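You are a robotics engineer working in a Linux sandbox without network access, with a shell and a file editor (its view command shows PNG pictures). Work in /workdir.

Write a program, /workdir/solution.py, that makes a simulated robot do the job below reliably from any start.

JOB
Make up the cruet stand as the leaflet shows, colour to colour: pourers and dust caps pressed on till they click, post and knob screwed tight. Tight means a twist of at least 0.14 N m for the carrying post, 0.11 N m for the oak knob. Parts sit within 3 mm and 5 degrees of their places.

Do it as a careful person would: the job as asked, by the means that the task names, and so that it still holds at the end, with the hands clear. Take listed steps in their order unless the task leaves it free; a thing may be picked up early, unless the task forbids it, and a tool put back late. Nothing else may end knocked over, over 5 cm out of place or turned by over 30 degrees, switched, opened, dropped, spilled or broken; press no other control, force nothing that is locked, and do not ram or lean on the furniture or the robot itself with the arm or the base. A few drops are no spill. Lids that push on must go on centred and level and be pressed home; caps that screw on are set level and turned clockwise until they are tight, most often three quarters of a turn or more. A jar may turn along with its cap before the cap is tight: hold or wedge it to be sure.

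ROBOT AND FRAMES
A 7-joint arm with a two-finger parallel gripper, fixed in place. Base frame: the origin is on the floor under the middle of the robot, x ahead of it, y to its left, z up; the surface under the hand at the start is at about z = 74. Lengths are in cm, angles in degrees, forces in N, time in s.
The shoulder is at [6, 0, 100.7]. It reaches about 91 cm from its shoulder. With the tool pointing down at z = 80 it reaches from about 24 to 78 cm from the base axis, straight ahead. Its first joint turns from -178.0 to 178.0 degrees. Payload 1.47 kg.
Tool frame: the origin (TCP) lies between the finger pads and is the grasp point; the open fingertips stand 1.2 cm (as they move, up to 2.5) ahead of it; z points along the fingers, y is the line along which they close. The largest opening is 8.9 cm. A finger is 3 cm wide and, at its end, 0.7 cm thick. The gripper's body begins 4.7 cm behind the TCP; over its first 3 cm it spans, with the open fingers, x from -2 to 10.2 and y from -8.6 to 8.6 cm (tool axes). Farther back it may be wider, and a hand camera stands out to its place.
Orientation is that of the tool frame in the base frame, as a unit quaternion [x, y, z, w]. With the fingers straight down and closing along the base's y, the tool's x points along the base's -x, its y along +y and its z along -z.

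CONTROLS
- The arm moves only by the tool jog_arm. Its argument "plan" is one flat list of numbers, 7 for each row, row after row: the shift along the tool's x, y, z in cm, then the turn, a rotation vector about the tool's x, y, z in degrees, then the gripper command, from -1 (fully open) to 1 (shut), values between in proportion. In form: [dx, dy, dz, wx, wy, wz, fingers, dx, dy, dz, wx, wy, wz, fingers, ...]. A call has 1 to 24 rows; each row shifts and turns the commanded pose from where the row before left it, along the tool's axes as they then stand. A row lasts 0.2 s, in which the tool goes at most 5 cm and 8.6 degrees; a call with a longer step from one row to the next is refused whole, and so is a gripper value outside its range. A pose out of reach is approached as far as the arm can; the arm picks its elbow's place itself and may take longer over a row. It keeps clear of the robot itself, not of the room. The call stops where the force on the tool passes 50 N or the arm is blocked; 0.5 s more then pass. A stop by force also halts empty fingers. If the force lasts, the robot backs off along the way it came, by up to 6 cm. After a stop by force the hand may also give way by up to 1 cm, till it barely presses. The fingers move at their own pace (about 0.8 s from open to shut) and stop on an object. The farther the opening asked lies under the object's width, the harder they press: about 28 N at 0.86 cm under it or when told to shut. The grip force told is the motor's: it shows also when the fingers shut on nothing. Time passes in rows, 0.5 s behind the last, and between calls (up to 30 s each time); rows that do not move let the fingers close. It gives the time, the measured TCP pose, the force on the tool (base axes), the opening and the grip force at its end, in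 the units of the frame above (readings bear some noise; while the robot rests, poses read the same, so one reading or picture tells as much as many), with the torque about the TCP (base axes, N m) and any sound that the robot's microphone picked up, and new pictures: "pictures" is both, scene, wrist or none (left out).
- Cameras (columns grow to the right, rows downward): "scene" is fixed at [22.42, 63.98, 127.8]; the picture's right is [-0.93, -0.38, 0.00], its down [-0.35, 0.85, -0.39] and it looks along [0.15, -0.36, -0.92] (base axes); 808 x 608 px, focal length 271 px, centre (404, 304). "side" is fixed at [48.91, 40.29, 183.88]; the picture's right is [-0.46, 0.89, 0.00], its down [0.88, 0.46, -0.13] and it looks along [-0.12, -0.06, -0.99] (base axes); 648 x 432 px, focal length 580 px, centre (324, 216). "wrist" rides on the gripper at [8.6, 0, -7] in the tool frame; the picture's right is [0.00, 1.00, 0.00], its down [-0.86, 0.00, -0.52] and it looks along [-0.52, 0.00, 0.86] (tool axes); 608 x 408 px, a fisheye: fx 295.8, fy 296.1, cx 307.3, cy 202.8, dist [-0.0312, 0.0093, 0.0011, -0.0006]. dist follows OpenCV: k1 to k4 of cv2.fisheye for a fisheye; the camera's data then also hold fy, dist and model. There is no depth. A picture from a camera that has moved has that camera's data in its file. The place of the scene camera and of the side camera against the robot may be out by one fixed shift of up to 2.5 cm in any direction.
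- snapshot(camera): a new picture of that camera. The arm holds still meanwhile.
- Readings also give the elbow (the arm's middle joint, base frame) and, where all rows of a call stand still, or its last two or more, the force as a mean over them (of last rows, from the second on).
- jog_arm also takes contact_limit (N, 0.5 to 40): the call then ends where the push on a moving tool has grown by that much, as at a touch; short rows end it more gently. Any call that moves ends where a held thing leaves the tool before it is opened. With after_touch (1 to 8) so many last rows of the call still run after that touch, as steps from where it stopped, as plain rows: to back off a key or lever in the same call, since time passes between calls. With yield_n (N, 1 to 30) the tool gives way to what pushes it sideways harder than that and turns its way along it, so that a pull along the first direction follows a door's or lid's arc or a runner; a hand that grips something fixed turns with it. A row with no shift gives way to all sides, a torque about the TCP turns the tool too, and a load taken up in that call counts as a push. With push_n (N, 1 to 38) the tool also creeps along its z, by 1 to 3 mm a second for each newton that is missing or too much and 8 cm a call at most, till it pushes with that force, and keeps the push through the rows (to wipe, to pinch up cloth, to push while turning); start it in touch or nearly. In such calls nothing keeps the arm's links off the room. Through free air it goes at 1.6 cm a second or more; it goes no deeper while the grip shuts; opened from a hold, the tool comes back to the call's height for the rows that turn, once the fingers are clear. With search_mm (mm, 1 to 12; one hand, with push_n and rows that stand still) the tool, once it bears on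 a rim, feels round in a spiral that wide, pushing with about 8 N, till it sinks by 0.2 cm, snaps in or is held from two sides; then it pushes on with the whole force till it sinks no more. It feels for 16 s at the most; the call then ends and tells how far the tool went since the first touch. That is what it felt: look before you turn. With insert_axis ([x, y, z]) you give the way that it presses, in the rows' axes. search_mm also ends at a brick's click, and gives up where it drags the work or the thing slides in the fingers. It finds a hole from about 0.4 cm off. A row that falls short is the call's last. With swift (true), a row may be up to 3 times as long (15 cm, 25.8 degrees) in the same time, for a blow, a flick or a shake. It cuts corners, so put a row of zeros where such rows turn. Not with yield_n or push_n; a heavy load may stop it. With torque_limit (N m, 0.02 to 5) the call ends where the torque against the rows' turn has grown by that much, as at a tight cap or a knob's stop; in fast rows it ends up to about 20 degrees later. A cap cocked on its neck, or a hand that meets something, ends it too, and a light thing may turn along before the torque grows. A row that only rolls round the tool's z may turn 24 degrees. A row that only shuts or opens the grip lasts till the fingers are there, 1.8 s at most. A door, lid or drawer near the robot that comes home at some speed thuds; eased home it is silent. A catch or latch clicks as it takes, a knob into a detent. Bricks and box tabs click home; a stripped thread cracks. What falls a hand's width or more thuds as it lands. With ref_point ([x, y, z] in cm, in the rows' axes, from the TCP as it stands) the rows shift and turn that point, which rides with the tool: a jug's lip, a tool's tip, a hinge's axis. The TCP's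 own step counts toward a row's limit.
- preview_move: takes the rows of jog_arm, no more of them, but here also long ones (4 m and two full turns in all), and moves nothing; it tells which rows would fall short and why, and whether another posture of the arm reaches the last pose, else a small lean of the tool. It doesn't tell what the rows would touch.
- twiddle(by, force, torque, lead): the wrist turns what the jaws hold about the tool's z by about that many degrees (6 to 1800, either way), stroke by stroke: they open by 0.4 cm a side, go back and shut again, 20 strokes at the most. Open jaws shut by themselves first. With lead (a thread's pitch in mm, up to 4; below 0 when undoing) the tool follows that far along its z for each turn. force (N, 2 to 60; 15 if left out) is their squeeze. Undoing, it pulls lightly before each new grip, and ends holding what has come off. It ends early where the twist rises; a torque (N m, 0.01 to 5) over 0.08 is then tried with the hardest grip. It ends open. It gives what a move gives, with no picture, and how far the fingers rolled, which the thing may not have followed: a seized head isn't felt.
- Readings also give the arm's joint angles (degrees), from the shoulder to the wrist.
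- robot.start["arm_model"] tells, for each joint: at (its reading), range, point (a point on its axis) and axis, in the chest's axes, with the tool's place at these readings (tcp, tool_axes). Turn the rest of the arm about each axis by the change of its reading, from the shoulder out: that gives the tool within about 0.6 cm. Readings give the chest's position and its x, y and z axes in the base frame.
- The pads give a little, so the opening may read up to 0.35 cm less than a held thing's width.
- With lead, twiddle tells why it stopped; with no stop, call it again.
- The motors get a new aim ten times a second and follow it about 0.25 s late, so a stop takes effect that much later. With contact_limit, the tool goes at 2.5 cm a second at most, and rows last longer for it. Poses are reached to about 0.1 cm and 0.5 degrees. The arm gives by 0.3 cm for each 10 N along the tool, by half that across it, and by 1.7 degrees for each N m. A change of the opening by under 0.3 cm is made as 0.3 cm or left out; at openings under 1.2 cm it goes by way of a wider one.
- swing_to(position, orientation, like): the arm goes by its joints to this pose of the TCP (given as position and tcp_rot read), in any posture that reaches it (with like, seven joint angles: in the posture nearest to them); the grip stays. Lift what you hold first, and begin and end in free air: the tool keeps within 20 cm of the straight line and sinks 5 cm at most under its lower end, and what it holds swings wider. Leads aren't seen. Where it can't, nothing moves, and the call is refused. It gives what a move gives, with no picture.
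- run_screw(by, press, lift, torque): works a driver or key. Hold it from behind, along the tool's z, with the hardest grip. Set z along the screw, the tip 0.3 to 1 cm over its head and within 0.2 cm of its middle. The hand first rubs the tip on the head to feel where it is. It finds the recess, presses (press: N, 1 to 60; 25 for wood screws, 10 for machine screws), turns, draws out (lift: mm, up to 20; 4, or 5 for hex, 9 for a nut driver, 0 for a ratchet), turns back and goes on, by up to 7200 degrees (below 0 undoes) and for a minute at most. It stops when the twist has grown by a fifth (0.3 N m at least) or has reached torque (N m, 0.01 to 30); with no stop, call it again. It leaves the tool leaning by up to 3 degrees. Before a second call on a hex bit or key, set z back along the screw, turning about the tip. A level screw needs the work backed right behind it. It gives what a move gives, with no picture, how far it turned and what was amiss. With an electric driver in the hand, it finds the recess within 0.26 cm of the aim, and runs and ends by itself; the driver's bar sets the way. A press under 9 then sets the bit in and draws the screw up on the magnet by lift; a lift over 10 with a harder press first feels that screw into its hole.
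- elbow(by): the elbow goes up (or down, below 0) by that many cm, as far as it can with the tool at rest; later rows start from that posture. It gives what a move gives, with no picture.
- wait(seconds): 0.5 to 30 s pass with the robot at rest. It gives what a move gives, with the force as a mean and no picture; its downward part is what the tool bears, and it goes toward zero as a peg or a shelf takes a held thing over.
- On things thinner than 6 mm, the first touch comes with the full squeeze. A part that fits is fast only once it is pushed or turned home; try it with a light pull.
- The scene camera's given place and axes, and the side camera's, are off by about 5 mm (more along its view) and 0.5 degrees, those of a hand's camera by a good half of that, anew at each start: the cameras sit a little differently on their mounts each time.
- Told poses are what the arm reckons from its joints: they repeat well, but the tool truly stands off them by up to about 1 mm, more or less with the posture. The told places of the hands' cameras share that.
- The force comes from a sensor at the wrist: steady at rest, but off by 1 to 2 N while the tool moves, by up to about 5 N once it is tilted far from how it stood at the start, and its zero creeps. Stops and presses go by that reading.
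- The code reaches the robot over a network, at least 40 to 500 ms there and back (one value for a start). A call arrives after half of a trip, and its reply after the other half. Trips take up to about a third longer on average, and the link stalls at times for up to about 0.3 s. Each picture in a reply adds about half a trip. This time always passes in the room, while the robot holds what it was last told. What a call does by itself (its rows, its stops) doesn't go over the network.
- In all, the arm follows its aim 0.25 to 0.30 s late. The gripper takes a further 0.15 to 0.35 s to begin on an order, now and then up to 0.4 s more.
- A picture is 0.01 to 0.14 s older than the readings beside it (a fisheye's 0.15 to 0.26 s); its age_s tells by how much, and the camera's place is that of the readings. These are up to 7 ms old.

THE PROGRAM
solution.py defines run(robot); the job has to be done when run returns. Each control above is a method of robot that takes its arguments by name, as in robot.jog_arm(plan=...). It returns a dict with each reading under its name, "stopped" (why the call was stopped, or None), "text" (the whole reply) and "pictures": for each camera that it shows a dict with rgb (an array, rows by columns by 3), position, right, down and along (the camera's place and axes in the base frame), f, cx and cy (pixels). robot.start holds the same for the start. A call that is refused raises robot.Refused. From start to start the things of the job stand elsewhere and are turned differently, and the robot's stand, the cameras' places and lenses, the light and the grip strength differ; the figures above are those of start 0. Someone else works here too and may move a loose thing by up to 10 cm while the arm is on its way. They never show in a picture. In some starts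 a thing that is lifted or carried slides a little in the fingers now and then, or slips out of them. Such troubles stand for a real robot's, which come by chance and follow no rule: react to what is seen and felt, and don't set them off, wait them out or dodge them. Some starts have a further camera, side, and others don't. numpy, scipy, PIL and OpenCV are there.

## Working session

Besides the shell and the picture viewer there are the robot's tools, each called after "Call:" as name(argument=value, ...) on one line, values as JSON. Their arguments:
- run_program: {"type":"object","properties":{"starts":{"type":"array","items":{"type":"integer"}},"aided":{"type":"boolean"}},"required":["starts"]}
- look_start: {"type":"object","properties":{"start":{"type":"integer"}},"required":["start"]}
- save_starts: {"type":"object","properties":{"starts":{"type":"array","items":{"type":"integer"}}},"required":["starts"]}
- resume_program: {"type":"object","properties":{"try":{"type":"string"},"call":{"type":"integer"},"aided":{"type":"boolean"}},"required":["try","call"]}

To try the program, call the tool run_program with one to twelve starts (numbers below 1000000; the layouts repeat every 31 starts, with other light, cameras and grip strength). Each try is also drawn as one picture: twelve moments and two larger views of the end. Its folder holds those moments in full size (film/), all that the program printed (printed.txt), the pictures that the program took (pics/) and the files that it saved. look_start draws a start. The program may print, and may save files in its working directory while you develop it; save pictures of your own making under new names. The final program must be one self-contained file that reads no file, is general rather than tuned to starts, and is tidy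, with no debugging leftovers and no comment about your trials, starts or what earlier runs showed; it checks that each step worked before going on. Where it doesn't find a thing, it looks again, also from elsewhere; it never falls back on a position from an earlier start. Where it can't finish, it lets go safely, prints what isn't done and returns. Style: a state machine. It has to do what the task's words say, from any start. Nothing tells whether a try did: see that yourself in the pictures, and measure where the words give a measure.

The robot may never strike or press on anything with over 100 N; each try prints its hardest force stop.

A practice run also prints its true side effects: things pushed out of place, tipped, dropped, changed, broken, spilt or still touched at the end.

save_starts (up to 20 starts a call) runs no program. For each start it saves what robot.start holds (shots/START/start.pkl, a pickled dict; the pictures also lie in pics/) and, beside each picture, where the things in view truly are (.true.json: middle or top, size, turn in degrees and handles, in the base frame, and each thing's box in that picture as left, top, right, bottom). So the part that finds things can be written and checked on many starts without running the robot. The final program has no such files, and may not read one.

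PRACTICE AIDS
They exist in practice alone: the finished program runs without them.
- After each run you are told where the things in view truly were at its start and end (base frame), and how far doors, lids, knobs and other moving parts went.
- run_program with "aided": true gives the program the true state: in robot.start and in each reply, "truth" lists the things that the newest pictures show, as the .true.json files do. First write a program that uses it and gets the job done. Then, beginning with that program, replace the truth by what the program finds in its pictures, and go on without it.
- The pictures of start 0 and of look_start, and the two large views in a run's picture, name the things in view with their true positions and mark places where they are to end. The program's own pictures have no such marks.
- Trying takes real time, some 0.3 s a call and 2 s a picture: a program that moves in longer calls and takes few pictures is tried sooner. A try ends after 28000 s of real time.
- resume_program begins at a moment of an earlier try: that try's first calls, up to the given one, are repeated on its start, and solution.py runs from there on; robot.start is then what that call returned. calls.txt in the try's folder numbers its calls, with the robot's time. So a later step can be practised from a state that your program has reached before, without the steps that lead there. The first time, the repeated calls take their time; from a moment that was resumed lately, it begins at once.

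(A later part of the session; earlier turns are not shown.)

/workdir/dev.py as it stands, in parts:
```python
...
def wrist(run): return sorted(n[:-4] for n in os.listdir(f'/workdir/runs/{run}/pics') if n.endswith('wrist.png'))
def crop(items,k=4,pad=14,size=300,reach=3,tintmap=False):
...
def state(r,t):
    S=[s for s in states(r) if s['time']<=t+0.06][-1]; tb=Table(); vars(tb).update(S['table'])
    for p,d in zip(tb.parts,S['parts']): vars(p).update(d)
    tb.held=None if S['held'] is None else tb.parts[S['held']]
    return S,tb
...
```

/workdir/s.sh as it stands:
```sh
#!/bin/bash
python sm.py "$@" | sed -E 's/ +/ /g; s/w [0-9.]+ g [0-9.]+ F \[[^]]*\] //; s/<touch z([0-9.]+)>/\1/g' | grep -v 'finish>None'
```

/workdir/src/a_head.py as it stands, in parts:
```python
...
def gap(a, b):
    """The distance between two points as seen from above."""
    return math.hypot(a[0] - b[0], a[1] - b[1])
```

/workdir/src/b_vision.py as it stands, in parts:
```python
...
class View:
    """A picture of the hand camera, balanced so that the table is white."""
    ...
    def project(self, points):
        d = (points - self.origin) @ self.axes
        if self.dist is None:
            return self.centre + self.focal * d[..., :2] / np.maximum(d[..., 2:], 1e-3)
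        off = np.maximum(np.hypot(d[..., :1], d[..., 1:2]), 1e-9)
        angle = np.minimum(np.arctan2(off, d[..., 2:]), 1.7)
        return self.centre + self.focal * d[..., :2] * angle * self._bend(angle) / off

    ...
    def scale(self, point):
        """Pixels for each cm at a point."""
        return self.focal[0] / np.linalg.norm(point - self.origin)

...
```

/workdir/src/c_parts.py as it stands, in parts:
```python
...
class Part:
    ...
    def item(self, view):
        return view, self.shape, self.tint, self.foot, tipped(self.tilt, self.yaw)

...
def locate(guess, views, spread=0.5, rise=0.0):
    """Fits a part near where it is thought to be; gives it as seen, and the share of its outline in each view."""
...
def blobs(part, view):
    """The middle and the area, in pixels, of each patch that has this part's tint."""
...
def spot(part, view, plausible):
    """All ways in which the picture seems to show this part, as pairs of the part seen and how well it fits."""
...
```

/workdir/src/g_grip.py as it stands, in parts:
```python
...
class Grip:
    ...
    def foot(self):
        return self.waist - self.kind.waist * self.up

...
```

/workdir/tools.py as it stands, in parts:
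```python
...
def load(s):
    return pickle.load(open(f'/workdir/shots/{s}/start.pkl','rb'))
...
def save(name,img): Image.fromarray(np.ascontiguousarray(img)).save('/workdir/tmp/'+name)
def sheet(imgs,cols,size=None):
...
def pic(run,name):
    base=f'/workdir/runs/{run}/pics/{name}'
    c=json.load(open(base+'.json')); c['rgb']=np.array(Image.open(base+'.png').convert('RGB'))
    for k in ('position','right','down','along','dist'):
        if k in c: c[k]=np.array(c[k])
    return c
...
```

Call:
run_program(starts=[51,52,53,54,55,56,57,58,59,60,61,62], aided=true)

```text
start 51: the program ran to its end; ended at 938 s after 277 calls; force stops 0; side effects: none; picture: runs/037_start51/film.png
truly, at the start (base frame, cm): marble cruet base middle [29.3, 40.8, 76.1], turned 30.0 degrees; olive oil cruet middle [34.6, 59.5, 80.9], turned -98.0 degrees; cork drip collar middle [59.0, 1.7, 74.5], turned -89.0 degrees; sunflower oil cruet middle [10.6, 37.9, 80.9], turned -42.0 degrees; cork drip collar middle [52.5, 12.3, 74.5], turned -105.0 degrees; wine vinegar cruet middle [11.6, 57.8, 80.9], turned -66.0 degrees; cork drip collar middle [42.6, 31.2, 74.5], turned 134.0 degrees; rice vinegar cruet middle [9.6, 70.9, 80.9], turned 131.0 degrees; cork drip collar middle [39.7, 12.5, 74.5], turned 54.0 degrees; carrying post middle [69.4, 21.3, 84.7], turned -133.0 degrees; green pourer middle [58.9, 31.0, 79.0], turned -43.0 degrees; green dust cap middle [30.5, 21.0, 74.9], turned 7.0 degrees; yellow pourer middle [65.5, 24.9, 79.0], turned -43.0 degrees; yellow dust cap middle [62.3, 19.1, 74.9], turned -118.0 degrees; red pourer middle [55.6, 34.1, 79.0], turned -43.0 degrees; red dust cap middle [51.0, 21.7, 74.9], turned 51.0 degrees
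truly, at the end (base frame, cm): marble cruet base middle [29.3, 40.8, 76.1], turned 30.0 degrees; olive oil cruet middle [22.9, 42.6, 82.1], turned -94.0 degrees; cork drip collar middle [23.0, 42.5, 86.9], turned -24.0 degrees; sunflower oil cruet middle [31.0, 47.4, 82.1], turned -63.0 degrees; cork drip collar middle [31.0, 47.3, 86.9], turned -58.0 degrees; wine vinegar cruet middle [27.6, 34.4, 82.1], turned -113.0 degrees; cork drip collar middle [35.7, 39.3, 86.9], turned 167.0 degrees; rice vinegar cruet middle [35.7, 39.3, 82.1], turned 46.0 degrees; cork drip collar middle [27.5, 34.3, 86.9], turned 71.0 degrees; carrying post middle [29.3, 40.8, 87.0], turned -97.0 degrees; green pourer middle [22.9, 42.6, 90.8], turned -56.0 degrees; green dust cap middle [22.9, 42.6, 93.9], turned -6.0 degrees; yellow pourer middle [31.0, 47.4, 90.8], turned 37.0 degrees; yellow dust cap middle [31.0, 47.4, 93.9], turned -74.0 degrees; red pourer middle [27.6, 34.4, 90.8], turned 21.0 degrees; red dust cap middle [27.6, 34.4, 93.9], turned 84.0 degrees

start 52: the program ran to its end; ended at 969 s after 322 calls; force stops 0; side effects: none; picture: runs/037_start52/film.png
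truly, at the start (base frame, cm): marble cruet base middle [3.9, 56.5, 76.1], turned -5.0 degrees; olive oil cruet middle [-16.7, 67.2, 80.9], turned 133.0 degrees; cork drip collar middle [34.4, 36.6, 74.5], turned 167.0 degrees; sunflower oil cruet middle [-13.0, 34.5, 80.9], turned 77.0 degrees; cork drip collar middle [28.0, 45.0, 74.5], turned 14.0 degrees; wine vinegar cruet middle [-4.5, 36.3, 80.9], turned 105.0 degrees; cork drip collar middle [18.8, 48.6, 74.5], turned -12.0 degrees; rice vinegar cruet middle [-13.0, 42.8, 80.9], turned 34.0 degrees; cork drip collar middle [15.6, 41.2, 74.5], turned 100.0 degrees; carrying post middle [42.8, 62.5, 84.7], turned -90.0 degrees; green pourer middle [28.5, 62.7, 79.0], turned 0.0 degrees; green dust cap middle [19.8, 56.2, 74.9], turned 116.0 degrees; yellow pourer middle [37.5, 62.6, 79.0], turned 0.0 degrees; yellow dust cap middle [56.5, 52.5, 74.9], turned -88.0 degrees; red pourer middle [24.0, 62.7, 79.0], turned 0.0 degrees; red dust cap middle [32.3, 76.4, 74.9], turned -93.0 degrees
truly, at the end (base frame, cm): marble cruet base middle [3.9, 56.5, 76.1], turned -5.0 degrees; olive oil cruet middle [-0.3, 61.6, 82.1], turned 140.0 degrees; cork drip collar middle [-0.4, 61.6, 86.9], turned -149.0 degrees; sunflower oil cruet middle [8.9, 60.8, 82.1], turned 24.0 degrees; cork drip collar middle [-1.2, 52.3, 86.9], turned 29.0 degrees; wine vinegar cruet middle [-1.2, 52.3, 82.1], turned 76.0 degrees; cork drip collar middle [8.9, 60.8, 86.9], turned 1.0 degrees; rice vinegar cruet middle [8.1, 51.3, 82.1], turned 8.0 degrees; cork drip collar middle [8.1, 51.3, 86.9], turned 111.0 degrees; carrying post middle [3.9, 56.5, 87.0], turned -58.0 degrees; green pourer middle [-0.3, 61.6, 90.8], turned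 65.0 degrees; green dust cap middle [-0.3, 61.6, 93.9], turned 132.0 degrees; yellow pourer middle [8.9, 60.8, 90.8], turned 44.0 degrees; yellow dust cap middle [8.9, 60.8, 93.9], turned -57.0 degrees; red pourer middle [-1.2, 52.3, 90.8], turned 2.0 degrees; red dust cap middle [-1.2, 52.3, 93.9], turned -66.0 degrees

start 53: the program ran to its end; ended at 1070 s after 332 calls; force stops 0; side effects: none; picture: runs/037_start53/film.png
truly, at the start (base frame, cm): marble cruet base middle [7.8, 51.2, 76.1], turned -3.0 degrees; olive oil cruet middle [5.2, 34.0, 80.9], turned 150.0 degrees; cork drip collar middle [18.6, 31.5, 74.5], turned 12.0 degrees; sunflower oil cruet middle [-20.2, 45.5, 80.9], turned 115.0 degrees; cork drip collar middle [51.2, 55.3, 74.5], turned 136.0 degrees; wine vinegar cruet middle [-6.8, 31.3, 80.9], turned 83.0 degrees; cork drip collar middle [54.5, 43.6, 74.5], turned -179.0 degrees; rice vinegar cruet middle [-18.8, 57.1, 80.9], turned -140.0 degrees; cork drip collar middle [26.8, 34.6, 74.5], turned -6.0 degrees; carrying post middle [42.3, 57.5, 84.7], turned -90.0 degrees; green pourer middle [28.0, 57.5, 79.0], turned 0.0 degrees; green dust cap middle [27.7, 72.8, 74.9], turned 168.0 degrees; yellow pourer middle [37.0, 57.5, 79.0], turned 0.0 degrees; yellow dust cap middle [-9.2, 48.0, 74.9], turned -132.0 degrees; red pourer middle [23.5, 57.5, 79.0], turned 0.0 degrees; red dust cap middle [26.6, 65.2, 74.9], turned -7.0 degrees
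truly, at the end (base frame, cm): marble cruet base middle [7.8, 51.2, 76.1], turned -3.0 degrees; olive oil cruet middle [3.4, 56.3, 82.1], turned 150.0 degrees; cork drip collar middle [12.3, 46.3, 86.9], turned 26.0 degrees; sunflower oil cruet middle [12.7, 55.6, 82.1], turned 68.0 degrees; cork drip collar middle [12.7, 55.7, 86.9], turned 168.0 degrees; wine vinegar cruet middle [2.8, 46.8, 82.1], turned -15.0 degrees; cork drip collar middle [3.3, 56.3, 86.9], turned -118.0 degrees; rice vinegar cruet middle [12.2, 46.2, 82.1], turned -167.0 degrees; cork drip collar middle [2.9, 46.8, 86.9], turned 19.0 degrees; carrying post middle [7.8, 51.2, 87.0], turned -60.0 degrees; green pourer middle [3.4, 56.3, 90.8], turned 73.0 degrees; green dust cap middle [3.4, 56.3, 93.9], turned -173.0 degrees; yellow pourer middle [12.7, 55.6, 90.8], turned 41.0 degrees; yellow dust cap middle [12.7, 55.6, 93.9], turned -159.0 degrees; red pourer middle [2.8, 46.8, 90.8], turned 0.0 degrees; red dust cap middle [2.8, 46.8, 93.9], turned 14.0 degrees

start 54: the program ran to its end; ended at 884 s after 285 calls; force stops 0; side effects: none; picture: runs/037_start54/film.png
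truly, at the start (base frame, cm): marble cruet base middle [32.4, 37.9, 76.1], turned -123.0 degrees; olive oil cruet middle [9.8, 56.0, 80.9], turned -90.0 degrees; cork drip collar middle [53.3, 46.1, 74.5], turned -17.0 degrees; sunflower oil cruet middle [39.6, 55.5, 80.9], turned 33.0 degrees; cork drip collar middle [54.1, 23.5, 74.5], turned 127.0 degrees; wine vinegar cruet middle [24.5, 51.8, 80.9], turned 75.0 degrees; cork drip collar middle [76.0, 34.7, 74.5], turned 136.0 degrees; rice vinegar cruet middle [34.1, 61.0, 80.9], turned 146.0 degrees; cork drip collar middle [47.1, 26.0, 74.5], turned -19.0 degrees; carrying post middle [70.7, 18.5, 84.7], turned -146.0 degrees; green pourer middle [62.7, 30.3, 79.0], turned -56.0 degrees; green dust cap middle [60.4, 12.6, 74.9], turned -108.0 degrees; yellow pourer middle [67.8, 22.8, 79.0], turned -56.0 degrees; yellow dust cap middle [37.2, 20.7, 74.9], turned -133.0 degrees; red pourer middle [60.1, 34.0, 79.0], turned -56.0 degrees; red dust cap middle [60.3, -0.1, 74.9], turned -114.0 degrees
truly, at the end (base frame, cm): marble cruet base middle [32.4, 37.9, 76.1], turned -123.0 degrees; olive oil cruet middle [38.9, 39.4, 82.1], turned -136.0 degrees; cork drip collar middle [33.9, 31.4, 86.9], turned 14.0 degrees; sunflower oil cruet middle [33.9, 31.4, 82.1], turned 22.0 degrees; cork drip collar middle [25.9, 36.5, 86.9], turned -168.0 degrees; wine vinegar cruet middle [31.0, 44.5, 82.1], turned 65.0 degrees; cork drip collar middle [38.8, 39.4, 86.9], turned -119.0 degrees; rice vinegar cruet middle [25.9, 36.4, 82.1], turned 132.0 degrees; cork drip collar middle [31.1, 44.5, 86.9], turned 55.0 degrees; carrying post middle [32.4, 37.9, 87.0], turned -102.0 degrees; green pourer middle [38.9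, 39.4, 90.8], turned 16.0 degrees; green dust cap middle [38.9, 39.4, 93.9], turned -70.0 degrees; yellow pourer middle [33.9, 31.4, 90.8], turned -28.0 degrees; yellow dust cap middle [33.9, 31.4, 93.9], turned -118.0 degrees; red pourer middle [31.0, 44.5, 90.8], turned -27.0 degrees; red dust cap middle [31.0, 44.5, 93.9], turned -53.0 degrees

start 55: the program ran to its end; ended at 1532 s after 570 calls; force stops 0; side effects: none; picture: runs/037_start55/film.png
truly, at the start (base frame, cm): marble cruet base middle [32.3, 50.8, 76.1], turned 39.0 degrees; olive oil cruet middle [38.3, 65.4, 80.9], turned 152.0 degrees; cork drip collar middle [45.6, 33.0, 74.5], turned -100.0 degrees; sunflower oil cruet middle [24.0, 37.6, 80.9], turned 172.0 degrees; cork drip collar middle [38.8, 28.7, 74.5], turned -41.0 degrees; wine vinegar cruet middle [2.5, 67.1, 80.9], turned 131.0 degrees; cork drip collar middle [74.4, 11.1, 74.5], turned 107.0 degrees; rice vinegar cruet middle [8.9, 50.1, 80.9], turned -163.0 degrees; cork drip collar middle [59.1, 16.9, 74.5], turned -85.0 degrees; carrying post middle [65.0, 25.8, 84.7], turned -133.0 degrees; green pourer middle [54.5, 35.5, 79.0], turned -43.0 degrees; green dust cap middle [38.5, 20.4, 74.9], turned 165.0 degrees; yellow pourer middle [61.1, 29.4, 79.0], turned -43.0 degrees; yellow dust cap middle [71.0, 46.2, 74.9], turned 110.0 degrees; red pourer middle [51.2, 38.5, 79.0], turned -43.0 degrees; red dust cap middle [53.9, 1.3, 74.9], turned 97.0 degrees
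truly, at the end (base frame, cm): marble cruet base middle [32.3, 50.8, 76.1], turned 39.0 degrees; olive oil cruet middle [25.8, 51.4, 82.1], turned 127.0 degrees; cork drip collar middle [38.9, 50.1, 86.9], turned -142.0 degrees; sunflower oil cruet middle [33.0, 57.4, 82.1], turned 174.0 degrees; cork drip collar middle [31.7, 44.1, 86.9], turned -32.0 degrees; wine vinegar cruet middle [31.6, 44.2, 82.1], turned 88.0 degrees; cork drip collar middle [25.8, 51.4, 86.9], turned 164.0 degrees; rice vinegar cruet middle [38.9, 50.1, 82.1], turned 137.0 degrees; cork drip collar middle [33.0, 57.3, 86.9], turned -39.0 degrees; carrying post middle [32.3, 50.8, 87.0], turned -94.0 degrees; green pourer middle [25.8, 51.4, 90.8], turned -50.0 degrees; green dust cap middle [25.8, 51.4, 93.9], turned 172.0 degrees; yellow pourer middle [33.0, 57.4, 90.8], turned 31.0 degrees; yellow dust cap middle [33.0, 57.4, 93.9], turned 140.0 degrees; red pourer middle [31.6, 44.2, 90.8], turned 26.0 degrees; red dust cap middle [31.6, 44.2, 93.9], turned 156.0 degrees

start 56: the program ran to its end; ended at 1073 s after 328 calls; force stops 0; side effects: none; picture: runs/037_start56/film.png
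truly, at the start (base frame, cm): marble cruet base middle [2.6, 62.9, 76.1], turned 94.0 degrees; olive oil cruet middle [-12.6, 61.5, 80.9], turned 71.0 degrees; cork drip collar middle [4.2, 35.8, 74.5], turned -160.0 degrees; sunflower oil cruet middle [-11.0, 48.5, 80.9], turned -107.0 degrees; cork drip collar middle [51.7, 40.2, 74.5], turned 47.0 degrees; wine vinegar cruet middle [0.5, 43.4, 80.9], turned -109.0 degrees; cork drip collar middle [20.5, 41.8, 74.5], turned 131.0 degrees; rice vinegar cruet middle [-12.6, 70.1, 80.9], turned 61.0 degrees; cork drip collar middle [24.0, 51.9, 74.5], turned 85.0 degrees; carrying post middle [45.3, 66.3, 84.7], turned -83.0 degrees; green pourer middle [31.1, 64.5, 79.0], turned 7.0 degrees; green dust cap middle [20.2, 67.2, 74.9], turned 2.0 degrees; yellow pourer middle [40.0, 65.6, 79.0], turned 7.0 degrees; yellow dust cap middle [17.9, 50.3, 74.9], turned 0.0 degrees; red pourer middle [26.6, 64.0, 79.0], turned 7.0 degrees; red dust cap middle [35.3, 47.5, 74.9], turned 50.0 degrees
truly, at the end (base frame, cm): marble cruet base middle [2.6, 62.9, 76.1], turned 94.0 degrees; olive oil cruet middle [-1.9, 57.9, 82.1], turned 52.0 degrees; cork drip collar middle [7.6, 58.5, 86.9], turned -180.0 degrees; sunflower oil cruet middle [-2.5, 67.3, 82.1], turned -119.0 degrees; cork drip collar middle [-1.9, 57.9, 86.9], turned 95.0 degrees; wine vinegar cruet middle [7.6, 58.5, 82.1], turned -117.0 degrees; cork drip collar middle [-2.5, 67.1, 86.9], turned 152.0 degrees; rice vinegar cruet middle [6.9, 67.9, 82.1], turned 25.0 degrees; cork drip collar middle [6.9, 68.0, 86.9], turned 103.0 degrees; carrying post middle [2.6, 62.9, 87.0], turned -50.0 degrees; green pourer middle [-1.9, 57.9, 90.8], turned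 45.0 degrees; green dust cap middle [-1.9, 57.9, 93.9], turned 102.0 degrees; yellow pourer middle [-2.5, 67.3, 90.8], turned 41.0 degrees; yellow dust cap middle [-2.5, 67.3, 93.9], turned 21.0 degrees; red pourer middle [7.6, 58.5, 90.8], turned 23.0 degrees; red dust cap middle [7.6, 58.5, 93.9], turned 80.0 degrees

start 57: the program ran to its end; ended at 1028 s after 315 calls; force stops 0; side effects: none; picture: runs/037_start57/film.png
truly, at the start (base frame, cm): marble cruet base middle [4.3, 49.1, 76.1], turned 57.0 degrees; olive oil cruet middle [-23.6, 62.3, 80.9], turned -82.0 degrees; cork drip collar middle [8.2, 31.1, 74.5], turned -50.0 degrees; sunflower oil cruet middle [-16.2, 57.1, 80.9], turned 95.0 degrees; cork drip collar middle [40.3, 46.5, 74.5], turned 162.0 degrees; wine vinegar cruet middle [-5.5, 31.6, 80.9], turned -100.0 degrees; cork drip collar middle [25.1, 37.5, 74.5], turned 93.0 degrees; rice vinegar cruet middle [-23.3, 36.5, 80.9], turned -174.0 degrees; cork drip collar middle [48.3, 40.3, 74.5], turned 137.0 degrees; carrying post middle [46.3, 58.0, 84.7], turned -92.0 degrees; green pourer middle [32.0, 58.6, 79.0], turned -2.0 degrees; green dust cap middle [30.7, 40.1, 74.9], turned 116.0 degrees; yellow pourer middle [41.0, 58.2, 79.0], turned -2.0 degrees; yellow dust cap middle [54.8, 36.4, 74.9], turned 96.0 degrees; red pourer middle [27.5, 58.7, 79.0], turned -2.0 degrees; red dust cap middle [41.0, 37.8, 74.9], turned -15.0 degrees
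truly, at the end (base frame, cm): marble cruet base middle [4.3, 49.2, 76.1], turned 57.0 degrees; olive oil cruet middle [-2.2, 47.8, 82.1], turned -88.0 degrees; cork drip collar middle [11.0, 50.5, 86.9], turned -61.0 degrees; sunflower oil cruet middle [2.9, 55.7, 82.1], turned 76.0 degrees; cork drip collar middle [2.9, 55.8, 86.9], turned -163.0 degrees; wine vinegar cruet middle [5.8, 42.8, 82.1], turned -119.0 degrees; cork drip collar middle [5.8, 42.8, 86.9], turned 170.0 degrees; rice vinegar cruet middle [10.9, 50.5, 82.1], turned 101.0 degrees; cork drip collar middle [-2.2, 47.8, 86.9], turned -147.0 degrees; carrying post middle [4.3, 49.2, 87.0], turned -56.0 degrees; green pourer middle [-2.2, 47.8, 90.8], turned 91.0 degrees; green dust cap middle [-2.2, 47.8, 93.9], turned 121.0 degrees; yellow pourer middle [2.9, 55.7, 90.8], turned 59.0 degrees; yellow dust cap middle [2.9, 55.7, 93.9], turned 153.0 degrees; red pourer middle [5.8, 42.8, 90.8], turned 47.0 degrees; red dust cap middle [5.8, 42.8, 93.9], turned 27.0 degrees

start 58: the program ran to its end; ended at 906 s after 274 calls; force stops 0; side effects: none; picture: runs/037_start58/film.png
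truly, at the start (base frame, cm): marble cruet base middle [42.6, 5.8, 76.1], turned -173.0 degrees; olive oil cruet middle [49.3, 32.6, 80.9], turned 7.0 degrees; cork drip collar middle [38.0, -21.6, 74.5], turned 16.0 degrees; sunflower oil cruet middle [46.0, 22.5, 80.9], turned 70.0 degrees; cork drip collar middle [32.6, -9.6, 74.5], turned -142.0 degrees; wine vinegar cruet middle [36.1, 22.7, 80.9], turned -89.0 degrees; cork drip collar middle [46.7, -20.0, 74.5], turned -57.0 degrees; rice vinegar cruet middle [30.7, 40.0, 80.9], turned 21.0 degrees; cork drip collar middle [55.3, -38.8, 74.5], turned -103.0 degrees; carrying post middle [57.0, -27.8, 84.7], turned -179.0 degrees; green pourer middle [56.8, -13.5, 79.0], turned -89.0 degrees; green dust cap middle [32.9, -17.6, 74.9], turned -142.0 degrees; yellow pourer middle [56.9, -22.5, 79.0], turned -89.0 degrees; yellow dust cap middle [72.8, -14.4, 74.9], turned 30.0 degrees; red pourer middle [56.7, -9.0, 79.0], turned -89.0 degrees; red dust cap middle [58.5, 5.1, 74.9], turned 151.0 degrees
truly, at the end (base frame, cm): marble cruet base middle [42.6, 5.8, 76.1], turned -173.0 degrees; olive oil cruet middle [47.9, 1.7, 82.1], turned -38.0 degrees; cork drip collar middle [46.8, 11.0, 86.9], turned 72.0 degrees; sunflower oil cruet middle [38.5, 0.5, 82.1], turned 41.0 degrees; cork drip collar middle [38.5, 0.6, 86.9], turned -152.0 degrees; wine vinegar cruet middle [46.8, 11.1, 82.1], turned -111.0 degrees; cork drip collar middle [37.2, 9.8, 86.9], turned -19.0 degrees; rice vinegar cruet middle [37.3, 9.8, 82.1], turned -30.0 degrees; cork drip collar middle [47.9, 1.7, 86.9], turned -73.0 degrees; carrying post middle [42.6, 5.8, 87.0], turned -149.0 degrees; green pourer middle [47.9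, 1.7, 90.8], turned -32.0 degrees; green dust cap middle [47.9, 1.7, 93.9], turned -108.0 degrees; yellow pourer middle [38.5, 0.5, 90.8], turned -64.0 degrees; yellow dust cap middle [38.5, 0.5, 93.9], turned 43.0 degrees; red pourer middle [46.8, 11.1, 90.8], turned -64.0 degrees; red dust cap middle [46.8, 11.1, 93.9], turned 165.0 degrees

start 59: the program ran to its end; ended at 861 s after 264 calls; force stops 0; side effects: none; picture: runs/037_start59/film.png
truly, at the start (base frame, cm): marble cruet base middle [47.5, 6.5, 76.1], turned -164.0 degrees; olive oil cruet middle [31.4, 12.9, 80.9], turned -45.0 degrees; cork drip collar middle [41.5, -37.0, 74.5], turned -162.0 degrees; sunflower oil cruet middle [63.2, 9.7, 80.9], turned -169.0 degrees; cork drip collar middle [31.3, 1.6, 74.5], turned 35.0 degrees; wine vinegar cruet middle [34.6, 31.2, 80.9], turned 38.0 degrees; cork drip collar middle [43.4, -12.7, 74.5], turned -152.0 degrees; rice vinegar cruet middle [49.2, 34.2, 80.9], turned 99.0 degrees; cork drip collar middle [31.8, -35.7, 74.5], turned -62.0 degrees; carrying post middle [55.6, -30.5, 84.7], turned 174.0 degrees; green pourer middle [57.2, -16.3, 79.0], turned -96.0 degrees; green dust cap middle [44.0, -22.2, 74.9], turned 127.0 degrees; yellow pourer middle [56.2, -25.3, 79.0], turned -96.0 degrees; yellow dust cap middle [42.7, -28.9, 74.9], turned 33.0 degrees; red pourer middle [57.7, -11.8, 79.0], turned -96.0 degrees; red dust cap middle [64.0, -33.7, 74.9], turned -162.0 degrees
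truly, at the end (base frame, cm): marble cruet base middle [47.5, 6.5, 76.1], turned -164.0 degrees; olive oil cruet middle [53.4, 3.3, 82.1], turned -68.0 degrees; cork drip collar middle [44.3, 0.7, 86.9], turned -115.0 degrees; sunflower oil cruet middle [44.3, 0.7, 82.1], turned -177.0 degrees; cork drip collar middle [41.7, 9.7, 86.9], turned 79.0 degrees; wine vinegar cruet middle [50.7, 12.3, 82.1], turned 6.0 degrees; cork drip collar middle [50.8, 12.3, 86.9], turned -118.0 degrees; rice vinegar cruet middle [41.8, 9.6, 82.1], turned 66.0 degrees; cork drip collar middle [53.5, 3.3, 86.9], turned -5.0 degrees; carrying post middle [47.5, 6.5, 87.0], turned -148.0 degrees; green pourer middle [53.4, 3.3, 90.8], turned -25.0 degrees; green dust cap middle [53.4, 3.3, 93.9], turned 161.0 degrees; yellow pourer middle [44.3, 0.7, 90.8], turned -69.0 degrees; yellow dust cap middle [44.3, 0.7, 93.9], turned 72.0 degrees; red pourer middle [50.7, 12.3, 90.8], turned -68.0 degrees; red dust cap middle [50.7, 12.3, 93.9], turned -117.0 degrees

start 60: the program ran to its end; ended at 972 s after 282 calls; force stops 0; side effects: none; picture: runs/037_start60/film.png
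truly, at the start (base frame, cm): marble cruet base middle [50.5, 9.7, 76.1], turned -89.0 degrees; olive oil cruet middle [40.3, 42.0, 80.9], turned -157.0 degrees; cork drip collar middle [32.8, 6.5, 74.5], turned 93.0 degrees; sunflower oil cruet middle [55.6, 44.8, 80.9], turned -55.0 degrees; cork drip collar middle [35.7, -19.9, 74.5], turned -22.0 degrees; wine vinegar cruet middle [43.0, 32.3, 80.9], turned -156.0 degrees; cork drip collar middle [41.9, -27.1, 74.5], turned 21.0 degrees; rice vinegar cruet middle [44.3, 23.3, 80.9], turned -72.0 degrees; cork drip collar middle [31.8, -39.1, 74.5], turned -115.0 degrees; carrying post middle [60.0, -28.2, 84.7], turned 177.0 degrees; green pourer middle [60.8, -13.9, 79.0], turned -93.0 degrees; green dust cap middle [36.4, -28.9, 74.9], turned 146.0 degrees; yellow pourer middle [60.3, -22.9, 79.0], turned -93.0 degrees; yellow dust cap middle [54.1, -8.5, 74.9], turned 8.0 degrees; red pourer middle [61.1, -9.4, 79.0], turned -93.0 degrees; red dust cap middle [52.2, -4.0, 74.9], turned 43.0 degrees
truly, at the end (base frame, cm): marble cruet base middle [50.5, 9.7, 76.1], turned -89.0 degrees; olive oil cruet middle [55.2, 14.5, 82.1], turned 170.0 degrees; cork drip collar middle [45.9, 5.1, 86.9], turned 47.0 degrees; sunflower oil cruet middle [55.2, 5.2, 82.1], turned -121.0 degrees; cork drip collar middle [45.9, 14.3, 86.9], turned 13.0 degrees; wine vinegar cruet middle [45.8, 14.3, 82.1], turned 164.0 degrees; cork drip collar middle [55.2, 5.2, 86.9], turned 24.0 degrees; rice vinegar cruet middle [46.0, 5.0, 82.1], turned -97.0 degrees; cork drip collar middle [55.2, 14.5, 86.9], turned -42.0 degrees; carrying post middle [50.5, 9.7, 87.0], turned -145.0 degrees; green pourer middle [55.2, 14.5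, 90.8], turned -13.0 degrees; green dust cap middle [55.2, 14.5, 93.9], turned -154.0 degrees; yellow pourer middle [55.2, 5.2, 90.8], turned -45.0 degrees; yellow dust cap middle [55.2, 5.2, 93.9], turned 24.0 degrees; red pourer middle [45.8, 14.3, 90.8], turned -93.0 degrees; red dust cap middle [45.8, 14.3, 93.9], turned 108.0 degrees

start 61: the program ran to its end; ended at 947 s after 288 calls; force stops 0; side effects: none; picture: runs/037_start61/film.png
truly, at the start (base frame, cm): marble cruet base middle [45.0, 49.3, 76.1], turned 138.0 degrees; olive oil cruet middle [17.6, 67.0, 80.9], turned -35.0 degrees; cork drip collar middle [26.8, 46.2, 74.5], turned -30.0 degrees; sunflower oil cruet middle [30.2, 65.0, 80.9], turned 17.0 degrees; cork drip collar middle [62.3, 23.8, 74.5], turned -143.0 degrees; wine vinegar cruet middle [15.7, 53.8, 80.9], turned 71.0 degrees; cork drip collar middle [53.6, 12.5, 74.5], turned -146.0 degrees; rice vinegar cruet middle [50.3, 63.6, 80.9], turned -63.0 degrees; cork drip collar middle [58.8, 6.6, 74.5], turned 127.0 degrees; carrying post middle [71.2, 26.0, 84.7], turned -140.0 degrees; green pourer middle [62.0, 36.9, 79.0], turned -50.0 degrees; green dust cap middle [83.3, 27.0, 74.9], turned 79.0 degrees; yellow pourer middle [67.8, 30.0, 79.0], turned -50.0 degrees; yellow dust cap middle [44.8, 20.8, 74.9], turned 96.0 degrees; red pourer middle [59.1, 40.3, 79.0], turned -50.0 degrees; red dust cap middle [56.4, 17.7, 74.9], turned -46.0 degrees
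truly, at the end (base frame, cm): marble cruet base middle [45.0, 49.3, 76.1], turned 138.0 degrees; olive oil cruet middle [45.5, 42.7, 82.1], turned -68.0 degrees; cork drip collar middle [44.8, 55.9, 86.9], turned -51.0 degrees; sunflower oil cruet middle [38.5, 49.0, 82.1], turned -6.0 degrees; cork drip collar middle [51.7, 49.7, 86.9], turned -119.0 degrees; wine vinegar cruet middle [51.7, 49.8, 82.1], turned 28.0 degrees; cork drip collar middle [38.4, 48.9, 86.9], turned -123.0 degrees; rice vinegar cruet middle [44.8, 55.9, 82.1], turned -142.0 degrees; cork drip collar middle [45.5, 42.7, 86.9], turned -171.0 degrees; carrying post middle [45.0, 49.3, 87.0], turned -105.0 degrees; green pourer middle [45.5, 42.7, 90.8], turned -95.0 degrees; green dust cap middle [45.5, 42.7, 93.9], turned 108.0 degrees; yellow pourer middle [38.5, 48.9, 90.8], turned 11.0 degrees; yellow dust cap middle [38.5, 48.9, 93.9], turned 114.0 degrees; red pourer middle [51.7, 49.8, 90.8], turned -60.0 degrees; red dust cap middle [51.7, 49.8, 93.9], turned -18.0 degrees

start 62: the program ran to its end; ended at 891 s after 294 calls; force stops 0; side effects: none; picture: runs/037_start62/film.png
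truly, at the start (base frame, cm): marble cruet base middle [35.4, 41.6, 76.1], turned 26.0 degrees; olive oil cruet middle [7.8, 58.4, 80.9], turned -162.0 degrees; cork drip collar middle [56.7, -3.1, 74.5], turned -57.0 degrees; sunflower oil cruet middle [22.3, 29.5, 80.9], turned -19.0 degrees; cork drip collar middle [55.0, 6.1, 74.5], turned -150.0 degrees; wine vinegar cruet middle [24.2, 64.4, 80.9], turned 113.0 degrees; cork drip collar middle [47.5, 8.2, 74.5], turned -54.0 degrees; rice vinegar cruet middle [12.5, 50.5, 80.9], turned 54.0 degrees; cork drip collar middle [49.1, 18.5, 74.5], turned -105.0 degrees; carrying post middle [70.6, 17.8, 84.7], turned -135.0 degrees; green pourer middle [60.5, 27.9, 79.0], turned -45.0 degrees; green dust cap middle [38.8, 25.7, 74.9], turned 132.0 degrees; yellow pourer middle [66.8, 21.6, 79.0], turned -45.0 degrees; yellow dust cap middle [39.9, 13.2, 74.9], turned 151.0 degrees; red pourer middle [57.3, 31.1, 79.0], turned -45.0 degrees; red dust cap middle [80.5, 16.0, 74.9], turned 84.0 degrees
truly, at the end (base frame, cm): marble cruet base middle [35.4, 41.6, 76.1], turned 25.0 degrees; olive oil cruet middle [29.1, 43.9, 82.1], turned -129.0 degrees; cork drip collar middle [29.0, 44.0, 86.9], turned 9.0 degrees; sunflower oil cruet middle [37.7, 47.9, 82.1], turned -23.0 degrees; cork drip collar middle [37.8, 47.9, 86.9], turned -100.0 degrees; wine vinegar cruet middle [33.2, 35.3, 82.1], turned 71.0 degrees; cork drip collar middle [33.2, 35.4, 86.9], turned -33.0 degrees; rice vinegar cruet middle [41.7, 39.3, 82.1], turned -22.0 degrees; cork drip collar middle [41.8, 39.3, 86.9], turned -122.0 degrees; carrying post middle [35.4, 41.6, 87.0], turned -102.0 degrees; green pourer middle [29.1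, 43.9, 90.8], turned -61.0 degrees; green dust cap middle [29.1, 43.9, 93.9], turned 156.0 degrees; yellow pourer middle [37.7, 47.9, 90.8], turned 31.0 degrees; yellow dust cap middle [37.7, 47.9, 93.9], turned -174.0 degrees; red pourer middle [33.2, 35.3, 90.8], turned 5.0 degrees; red dust cap middle [33.2, 35.3, 93.9], turned 125.0 degrees
```

```bash
cd /workdir; cat sm.py; ./s.sh 037 | cut -c1-260
```

```text
"""sm.py PREFIX [pattern] : the unusual lines of the logs"""
import sys,glob,re
USUAL={'survey>choose','approach>take','take>carry','carry>insert','insert>check','insert>press','insert>screw','press>check','screw>check','check>choose','choose>finish'}
for d in sorted(glob.glob(f'/workdir/runs/{sys.argv[1]}*')):
    L=open(d+'/log.txt').read().splitlines(); g=[float(x) for l in L for x in re.findall(r' g ([\d.]+)',l)]
    print('==',d.split('/')[-1],'grip',g and g[0],open(d+'/printed.txt').read().strip().replace('\n','; ')[:200])
    for l in L:
        w=l.split()
        if len(sys.argv)>2:
            if re.search(sys.argv[2],l): print(l[:330])
        elif '!!' in l or w[1] not in USUAL or l.count('<touch')>1 or (w[1][:6]=='survey' and 'missing []' not in l): print(l[:330])
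== 037_start51 grip 27.8 
t254.2 insert>check cruet (red) q3 29 n8 cpu0 foot [27.51 34.33 75.2 ] err [-0.02 0.07 -0. ] tilt 0 90.49 89.39
== 037_start52 grip 25.0 
t229.8 insert>check cruet (yellow) q3 65 n12 cpu0 foot [ 9.16 60.7 75.14] err [-0.14 0.02 0.06] tilt 1 90.53 89.41
t232.7 check>choose cruet (yellow) q3 66 n2 cpu0 err [-0.31 0.01 -0. ] tilt 0 !! <sits [-0.03 0. -0.02] [0.73]>
t572.9 approach>approach cap (blue) q3 14 n1 cpu0 pitch 0 twist 0 cost 2.4 foot [33.3 54.34 74. ] 
t574.7 approach>inspect cap (blue) q3 15 n1 cpu0 pitch 0 twist 0 cost 2.4 foot [33.3 54.34 74. ] 
t589.5 inspect>search cap (blue) q3 -4 n4 cpu1 
t609.8 search>choose cap (blue) q3 -4 n8 cpu0 foot [32.42 56.11 74. ] 
t754.3 carry knob EXC !! Slipped() [ 5.9 42.74 92.71 -30.02 -0.16] [0.1, 0.4, 0.2] 0.0 <!! stopped in row 7: the held thing left the tool; the commanded pose is now the measured one [5.9, 42.74, 92.71] [0.1, 0.4, 0.2]>
t759.0 slipped>inspect knob q3 16 n4 cpu0 foot [ 5.89 42.75 74. ] 
t772.9 inspect>choose knob q3 28 n4 cpu1 foot [-5.95 46.6 74.98] T71 Y-49 
== 037_start53 grip 27.9 
t321.2 take>inspect collar (green) q3 -28 n4 cpu0 
t335.9 inspect>search collar (green) q3 -49 n4 cpu1 
t357.7 search>inspect collar (green) q3 0 n8 cpu1 foot [56.18 35.11 74. ] err [-0.08 0.09 -0.05] tilt 0
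t377.2 inspect>search collar (green) q3 -65 n5 cpu1 
t400.1 search>inspect collar (green) q3 19 n8 cpu1 foot [56.23 35.11 74. ] err [-0.13 0.09 -0.05] tilt 0
t419.9 inspect>search collar (green) q3 -48 n5 cpu0 
t441.2 search>inspect collar (green) q3 1 n8 cpu1 foot [56.19 35.15 74. ] err [-0.09 0.05 -0.05] tilt 0
t459.9 inspect>take collar (green) q3 -65 n4 cpu1 foot [56.17 35.12 74. ] err [-0.07 0.08 -0.05] tilt 0
== 037_start54 grip 27.1 
t65.6 take>carry post q3 -13 n3 cpu0 foot [70.36 18.6 77.74] err [ 0.3 -0.01 -0.04] tilt 1 !!
t706.4 insert>screw knob q3 24 n12 cpu0 foot [32.32 37.86 96.5 ] 101.06 100.47
== 037_start55 grip 28.2 
t212.2 carry cruet (yellow) EXC !! Slipped() [18.56 47.39 92.79 -0.46 -0.28] [-0.3, -0.3, 0.3] 0.0 <!! stopped in row 5: the held thing left the tool; the commanded pose is now the measured one [18.56, 47.39, 92.79] [-0.3, -0.3, 0.3]>
t217.4 slipped>inspect cruet (yellow) q3 34 n4 cpu0 foot [18.64 47.37 74. ] err [ 3.46 -5.87 0. ] tilt 0 !!
t232.9 inspect>choose cruet (yellow) q3 35 n4 cpu0 foot [22.14 41.4 74. ] err [-0.04 0.1 0. ] tilt 0
t349.9 check>inspect cruet (green) q3 -1 n2 cpu0 err [-0.03 0.08 -0. ] tilt 0 <sits [ 0.01 0.01 -0.04] [0.2] !!>
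t368.4 inspect>choose cruet (green) q3 -8 n5 cpu0 foot [25.73 51.52 75.2 ] err [-0.03 0.08 -0. ] tilt 0 <sits [ 0.09 -0.07 -0.11] [0.43 0.36 0.16 0.47]>
t945.2 insert>carry cap (blue) q3 20 n101 cpu0 foot [38.73 49.77 96.39] 98.14 97.96 98.18 96.99 97.96 98.19 97.01 97.0 98.19 98.2 96.98 97.01 98.17 96.99 97.01 <
t1140.3 insert>park cap (blue) q3 20 n114 cpu0 foot [38.64 49.76 96.34] 98.13 98.04 98.18 97.01 98.2 98.19 98.05 97.0 98.19 98.19 96.99 97.01 98.19 96.98 98.03 <
t1145.2 park cap (blue) EXC !! Slipped() [55.72 16.59 78.74 0.38 3.83] [-0.5, 0.5, 1.8] 0.0 <!! stopped in row 21: the held thing left the tool; the commanded pose is now the measured one [55.72, 16.59, 78.74] [-0.5, 0.5, 1.8]>
t1150.1 slipped>inspect cap (blue) q3 7 n4 cpu0 foot [55.82 16.62 74. ] 
t1165.8 inspect>search cap (blue) q3 -5 n4 cpu1 
t1188.3 search>inspect cap (blue) q3 -0 n8 cpu2 foot [54.49 21.86 74.73] T90 Y-59 
t1206.4 inspect>search cap (blue) q3 -61 n4 cpu1 
t1230.0 search>inspect cap (blue) q3 6 n8 cpu1 foot [55.44 20.29 74.73] T90 Y122 
t1248.6 inspect>take cap (blue) q3 -51 n5 cpu1 foot [54.6 21.87 74.73] T90 Y-62 
t1355.3 insert>screw knob q3 -35 n7 cpu0 foot [32.22 50.66 96.45] 100.89 100.34
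== 037_start56 grip 27.5 
t342.7 carry collar (yellow) EXC !! Slipped() [ 9.57 38.69 81.26 -9.89 -0.09] [0.6, 0.4, 0.1] 2.4 <!! stopped in row 5: the held thing left the tool; the commanded pose is now the measured one [9.57, 38.69, 81.26] [0.6, 0.4, 0.1]>
t348.0 slipped>inspect collar (yellow) q3 19 n4 cpu0 foot [ 9.58 38.66 74. ] err [ 5.22 1.54 -0.05] tilt 0 !!
t363.7 inspect>choose collar (yellow) q3 33 n4 cpu1 foot [14.79 40.28 74. ] err [ 0.01 -0.08 -0.05] tilt 0
t467.0 take>inspect collar (red) q3 37 n4 cpu0 
t487.8 inspect>choose collar (red) q3 35 n6 cpu1 foot [ 1.1 42.33 74. ] err [-0. -0.03 -0.05] tilt 0
== 037_start57 grip 26.6 
t317.6 insert>check cruet (green) q3 92 n8 cpu0 foot [-2.05 47.79 75.21] err [-0.25 -0.09 -0.01] tilt 0 90.8 89.56
t638.3 take>inspect cap (red) q3 1 n4 cpu0 
t654.4 inspect>choose cap (red) q3 -10 n4 cpu1 foot [36.63 33.7 74. ] err [-0.03 0.1 0. ] tilt 0
t851.4 insert>screw knob q3 94 n18 cpu0 foot [ 4.18 49.07 96.41] 100.8 100.76 100.91 100.36
== 037_start58 grip 27.7 
== 037_start59 grip 26.2 
== 037_start60 grip 27.6 
t48.1 survey>choose None q3 -40 n16 cpu9 fix [-0.08 -0.09 0.23 -0.23 -0.08 -0.15] base [ 50.56 9.87 -89.14] missing ['cruet (green)']
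t48.1 choose>search cruet (green) q3 -40 n0 cpu0 
t72.7 search>choose cruet (green) q3 -15 n8 cpu1 foot [40.26 42.14 74. ] err [ 0.04 -0.14 0. ] tilt 0
t221.1 take cruet (green) EXC !! Slipped() [40.23 42.12 90.27 -0.03 -0.15] [-0.5, -0.1, 1.7] 0.0 <!! stopped in row 2: the held thing left the tool; the commanded pose is now the measured one [40.23, 42.12, 90.27] [-0.5, -0.1, 1.7]>
t225.9 slipped>inspect cruet (green) q3 25 n6 cpu0 foot [40.31 42.09 74. ] err [ 0.09 -0.29 0. ] tilt 0
t241.7 inspect>take cruet (green) q3 16 n4 cpu1 foot [40.37 41.95 74. ] err [ 0.03 -0.15 0. ] tilt 0
t282.7 carry>insert cruet (blue) q3 6 n1 cpu0 foot [45.99 5.1 78.9 ] err [-0.08 -0.02 -0.6 ] tilt 0 !! aim [0. 0.] tw 0.0 P 0 <see_held [ 0.12 -0.05 0.32 0.61] [0.69]>
t290.4 insert>check cruet (blue) q3 6 n3 cpu0 foot [46. 5.09 75.79] err [-0.09 -0.11 -0.59] tilt 0 !! 89.96
== 037_start61 grip 27.6 
t308.2 check>inspect cruet (blue) q3 -6 n2 cpu0 err [ 0.07 -0.08 -0. ] tilt 0 <sits [0. 0. 0.] [0.] !!>
t319.0 inspect>choose cruet (blue) q3 9 n2 cpu0 foot [44.73 55.98 75.2 ] err [ 0.07 -0.08 -0. ] tilt 0 <sits [ 0.07 -0.09 0.3 ] [0.63 0.54]>
== 037_start62 grip 27.4 
t716.8 insert>screw knob q3 20 n11 cpu0 foot [35.39 41.43 96.45] 100.92 100.36
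```

```bash
cd /workdir; grep "cap (blue)" runs/037_start55/log.txt | sed -E 's/ +/ /g; s/<touch z([0-9.]+)>/\1/g' | cut -c1-420 | head -9; grep "cap (blue)" runs/037_start52/log.txt | sed -E 's/ +/ /g' | cut -c1-200 | head; grep "t3[2-5][0-9]\.\|t4[0-6][0-9]\." runs/037_start53/calls.txt | head -0; cat > tmp/w8.py <<'E'
from dev import *
for r,pt in (('037_start53',[56.2,35.1,74.5]),('037_start52',[32.4,56.1,75]),('037_start55',[55,21,74.7])):
    L=[]
    for n in wrist(r):
        c=json.load(open(f'/workdir/runs/{r}/pics/{n}.json')); d=np.linalg.norm(np.array(c['position'])-pt)
        if d<32: L.append((n[:3],round(d)))
    print(r,L)
E
./p tmp/w8.py
```

```text
t749.9 approach>take cap (blue) q3 10 n1 cpu0 pitch 4 twist 0 cost 3.1 foot [73.39 25.8 74. ] 
t756.7 take>carry cap (blue) q3 10 n3 cpu0 w 1.48 g 28.2 F [-0.5, 0.4, 0.7] foot [73.41 25.76 75.97] 
t762.2 carry>insert cap (blue) q3 20 n1 cpu0 w 1.44 g 28.2 F [-0.8, 0.7, 1.0] foot [38.84 50. 96.42] aim [0.04 0.04] tw 20.0 P 4 <see_held [-0.03 0.01 0.35 1.61] [0.62]>
t945.2 insert>carry cap (blue) q3 20 n101 cpu0 w 1.44 g 27.7 F [-0.9, 1.1, 1.3] foot [38.73 49.77 96.39] 98.14 97.96 98.18 96.99 97.96 98.19 97.01 97.0 98.19 98.2 96.98 97.01 98.17 96.99 97.01 98.03 98.2 98.19 97.0 96.99 98.19 98.21
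t946.7 carry>insert cap (blue) q3 20 n1 cpu0 w 1.44 g 28.1 F [-1.1, 0.7, 1.3] foot [38.91 50.1 96.43] aim [0. 0.01] tw 20.0 P 4 <see_held [-0.03 -0. 0.32 1.45] [0.61]>
t1140.3 insert>park cap (blue) q3 20 n114 cpu0 w 1.44 g 28.0 F [-0.6, 0.4, 1.4] foot [38.64 49.76 96.34] 98.13 98.04 98.18 97.01 98.2 98.19 98.05 97.0 98.19 98.19 96.99 97.01 98.19 96.98 98.03 98.19 98.19 98.2 98.05 97.0 98.19 98.2
t1145.2 park cap (blue) EXC !! Slipped() [55.72 16.59 78.74 0.38 3.83] [-0.5, 0.5, 1.8] 0.0 <!! stopped in row 21: the held thing left the tool; the commanded pose is now the measured one [55.72, 16.59, 78.74] [-0.5, 0.5, 1.8]>
t1150.1 slipped>inspect cap (blue) q3 7 n4 cpu0 foot [55.82 16.62 74. ] 
t1165.8 inspect>search cap (blue) q3 -5 n4 cpu1 
t572.9 approach>approach cap (blue) q3 14 n1 cpu0 pitch 0 twist 0 cost 2.4 foot [33.3 54.34 74. ] 
t574.7 approach>inspect cap (blue) q3 15 n1 cpu0 pitch 0 twist 0 cost 2.4 foot [33.3 54.34 74. ] 
t589.5 inspect>search cap (blue) q3 -4 n4 cpu1 
t609.8 search>choose cap (blue) q3 -4 n8 cpu0 foot [32.42 56.11 74. ] 
t644.1 approach>take cap (blue) q3 2 n1 cpu0 pitch 0 twist -20 cost 2.8 foot [32.41 55.99 74. ] 
t650.2 take>carry cap (blue) q3 2 n3 cpu0 w 1.47 g 25.0 F [0.3, 0.0, 0.1] foot [32.4 55.97 75.97] 
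t654.4 carry>insert cap (blue) q3 16 n1 cpu0 w 1.47 g 24.5 F [0.3, 0.1, 0.2] foot [ 8.29 51.27 96.45] aim [ 0.01 -0.1 ] tw -20.0 P 0 <see_held [-0.06 -0.04 -0.02 0.07] [0.52]>
t660.7 insert>press cap (blue) q3 16 n2 cpu0 w 1.47 g 25.0 F [0.5, 0.0, 0.6] foot [ 8.21 51.23 93.18] <touch z96.2>
t665.8 press>check cap (blue) q3 16 n4 cpu0 w 1.47 g 25.1 F [1.0, -0.5, 9.8] foot [ 8.23 51.28 93.04] <snap F9.8 z96.06>
t671.1 check>choose cap (blue) q3 16 n4 cpu0 
037_start53 [('099', 22), ('103', 22), ('104', 23), ('106', 24), ('107', 21), ('108', 18), ('119', 19), ('121', 19), ('122', 22), ('123', 19), ('134', 19), ('135', 19), ('137', 22), ('138', 19), ('148', 19), ('149', 19), ('150', 22), ('151', 19), ('177', 30), ('189', 29), ('302', 22)]
037_start52 [('019', 30), ('111', 20), ('122', 16), ('132', 22), ('144', 15), ('155', 23), ('178', 25), ('198', 26), ('220', 25), ('242', 17), ('243', 17), ('244', 19), ('245', 19), ('246', 19), ('248', 20), ('257', 20), ('273', 17), ('307', 28)]
037_start55 [('125', 19), ('135', 22), ('148', 25), ('159', 26), ('173', 26), ('196', 25), ('220', 25), ('240', 29), ('259', 26), ('279', 18), ('300', 31), ('533', 19), ('534', 19), ('535', 21), ('537', 21), ('546', 19), ('547', 19), ('548', 19), ('549', 19), ('560', 19), ('561', 19), ('562', 19), ('563', 19)]
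```

```bash
cd /workdir; cat > tmp/w9.py <<'E'
from dev import *
r='037_start53'; S,tb=state(r,357.7); p=tb.parts[S['part']]; fix=S['arm']['fix']
print(p,p.foot,p.astray,[(str(q),q.foot.round(1)) for q in tb.parts if q.foot is not None and gap(q.foot,p.foot)<15])
ims=[]
for names in (('119','121','122','123'),('134','135','137','138'),('148','149','150','151')):
    V=[View(pic(r,n+'_wrist'),fix) for n in names]
    seen,found=locate(p,V,0.4); print(seen.foot,found)
    for v in V:
        print('  ',[(s.foot.round(1),round(f,2)) for s,f in spot(p,v,lambda pt,fl: gap(pt,p.foot)<5)], [(px.round(),round(a/v.scale(p.foot)**2,1)) for px,a in blobs(p,v) if np.linalg.norm(px-v.project(p.waist))<40])
        ims.append(crop([seen.item(v)],size=250))
save('a.png',sheet(ims,4))
E
./p tmp/w9.py
```

```text
collar (green) [56.18171748 35.11049713 74.        ] True [('collar (green)', array([56.2, 35.1, 74. ]))]
[56.19234497 35.1590164  74.        ] [0.31641328 0.79128182 0.36246174 0.20993763]
   [(array([56.1, 35.3, 74. ]), np.float64(0.89)), (array([55.5, 35.7, 76.9]), np.float64(0.24))] [(array([306., 148.]), np.float64(10.4))]
   [(array([56.2, 35.2, 74. ]), np.float64(0.87)), (array([56.4, 35.8, 76.9]), np.float64(0.18))] [(array([308., 148.]), np.float64(10.5))]
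   [(array([56.1, 35. , 74. ]), np.float64(0.87)), (array([55.6, 35.1, 76.9]), np.float64(0.25))] [(array([321., 118.]), np.float64(10.2))]
   [(array([55.8, 35.2, 74. ]), np.float64(0.91)), (array([55.9, 34.5, 76.9]), np.float64(0.25))] [(array([310., 148.]), np.float64(10.9))]
[56.1643757  35.14730499 74.        ] [0.3433519  0.70818906 0.3364862  0.23999745]
   [(array([56.1, 35.3, 74. ]), np.float64(0.89)), (array([55.5, 35.7, 76.9]), np.float64(0.22))] [(array([307., 147.]), np.float64(10.5))]
   [(array([56.2, 35.1, 74. ]), np.float64(0.82)), (array([56.7, 35.9, 76.9]), np.float64(0.25))] [(array([307., 149.]), np.float64(10.5))]
   [(array([56.1, 34.9, 74. ]), np.float64(0.88)), (array([55.5, 35.1, 76.9]), np.float64(0.28))] [(array([322., 119.]), np.float64(10.1))]
   [(array([55.9, 35.2, 74. ]), np.float64(0.83)), (array([56. , 34.4, 76.9]), np.float64(0.28))] [(array([312., 149.]), np.float64(10.7))]
[56.14678563 35.11557328 74.        ] [0.30835148 0.71392492 0.44174303 0.2362759 ]
   [(array([56.1, 35.3, 74. ]), np.float64(0.89)), (array([55.4, 35.6, 76.9]), np.float64(0.22))] [(array([305., 146.]), np.float64(10.4))]
   [(array([56.2, 35.1, 74. ]), np.float64(0.84)), (array([56.7, 35.9, 76.9]), np.float64(0.24))] [(array([309., 148.]), np.float64(10.6))]
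   [(array([56.1, 35. , 74. ]), np.float64(0.83)), (array([55.5, 35.1, 76.9]), np.float64(0.28))] [(array([321., 118.]), np.float64(10.1))]
   [(array([55.9, 35.1, 74. ]), np.float64(0.84)), (array([56.1, 34.4, 76.9]), np.float64(0.25))] [(array([311., 148.]), np.float64(10.8))]
```

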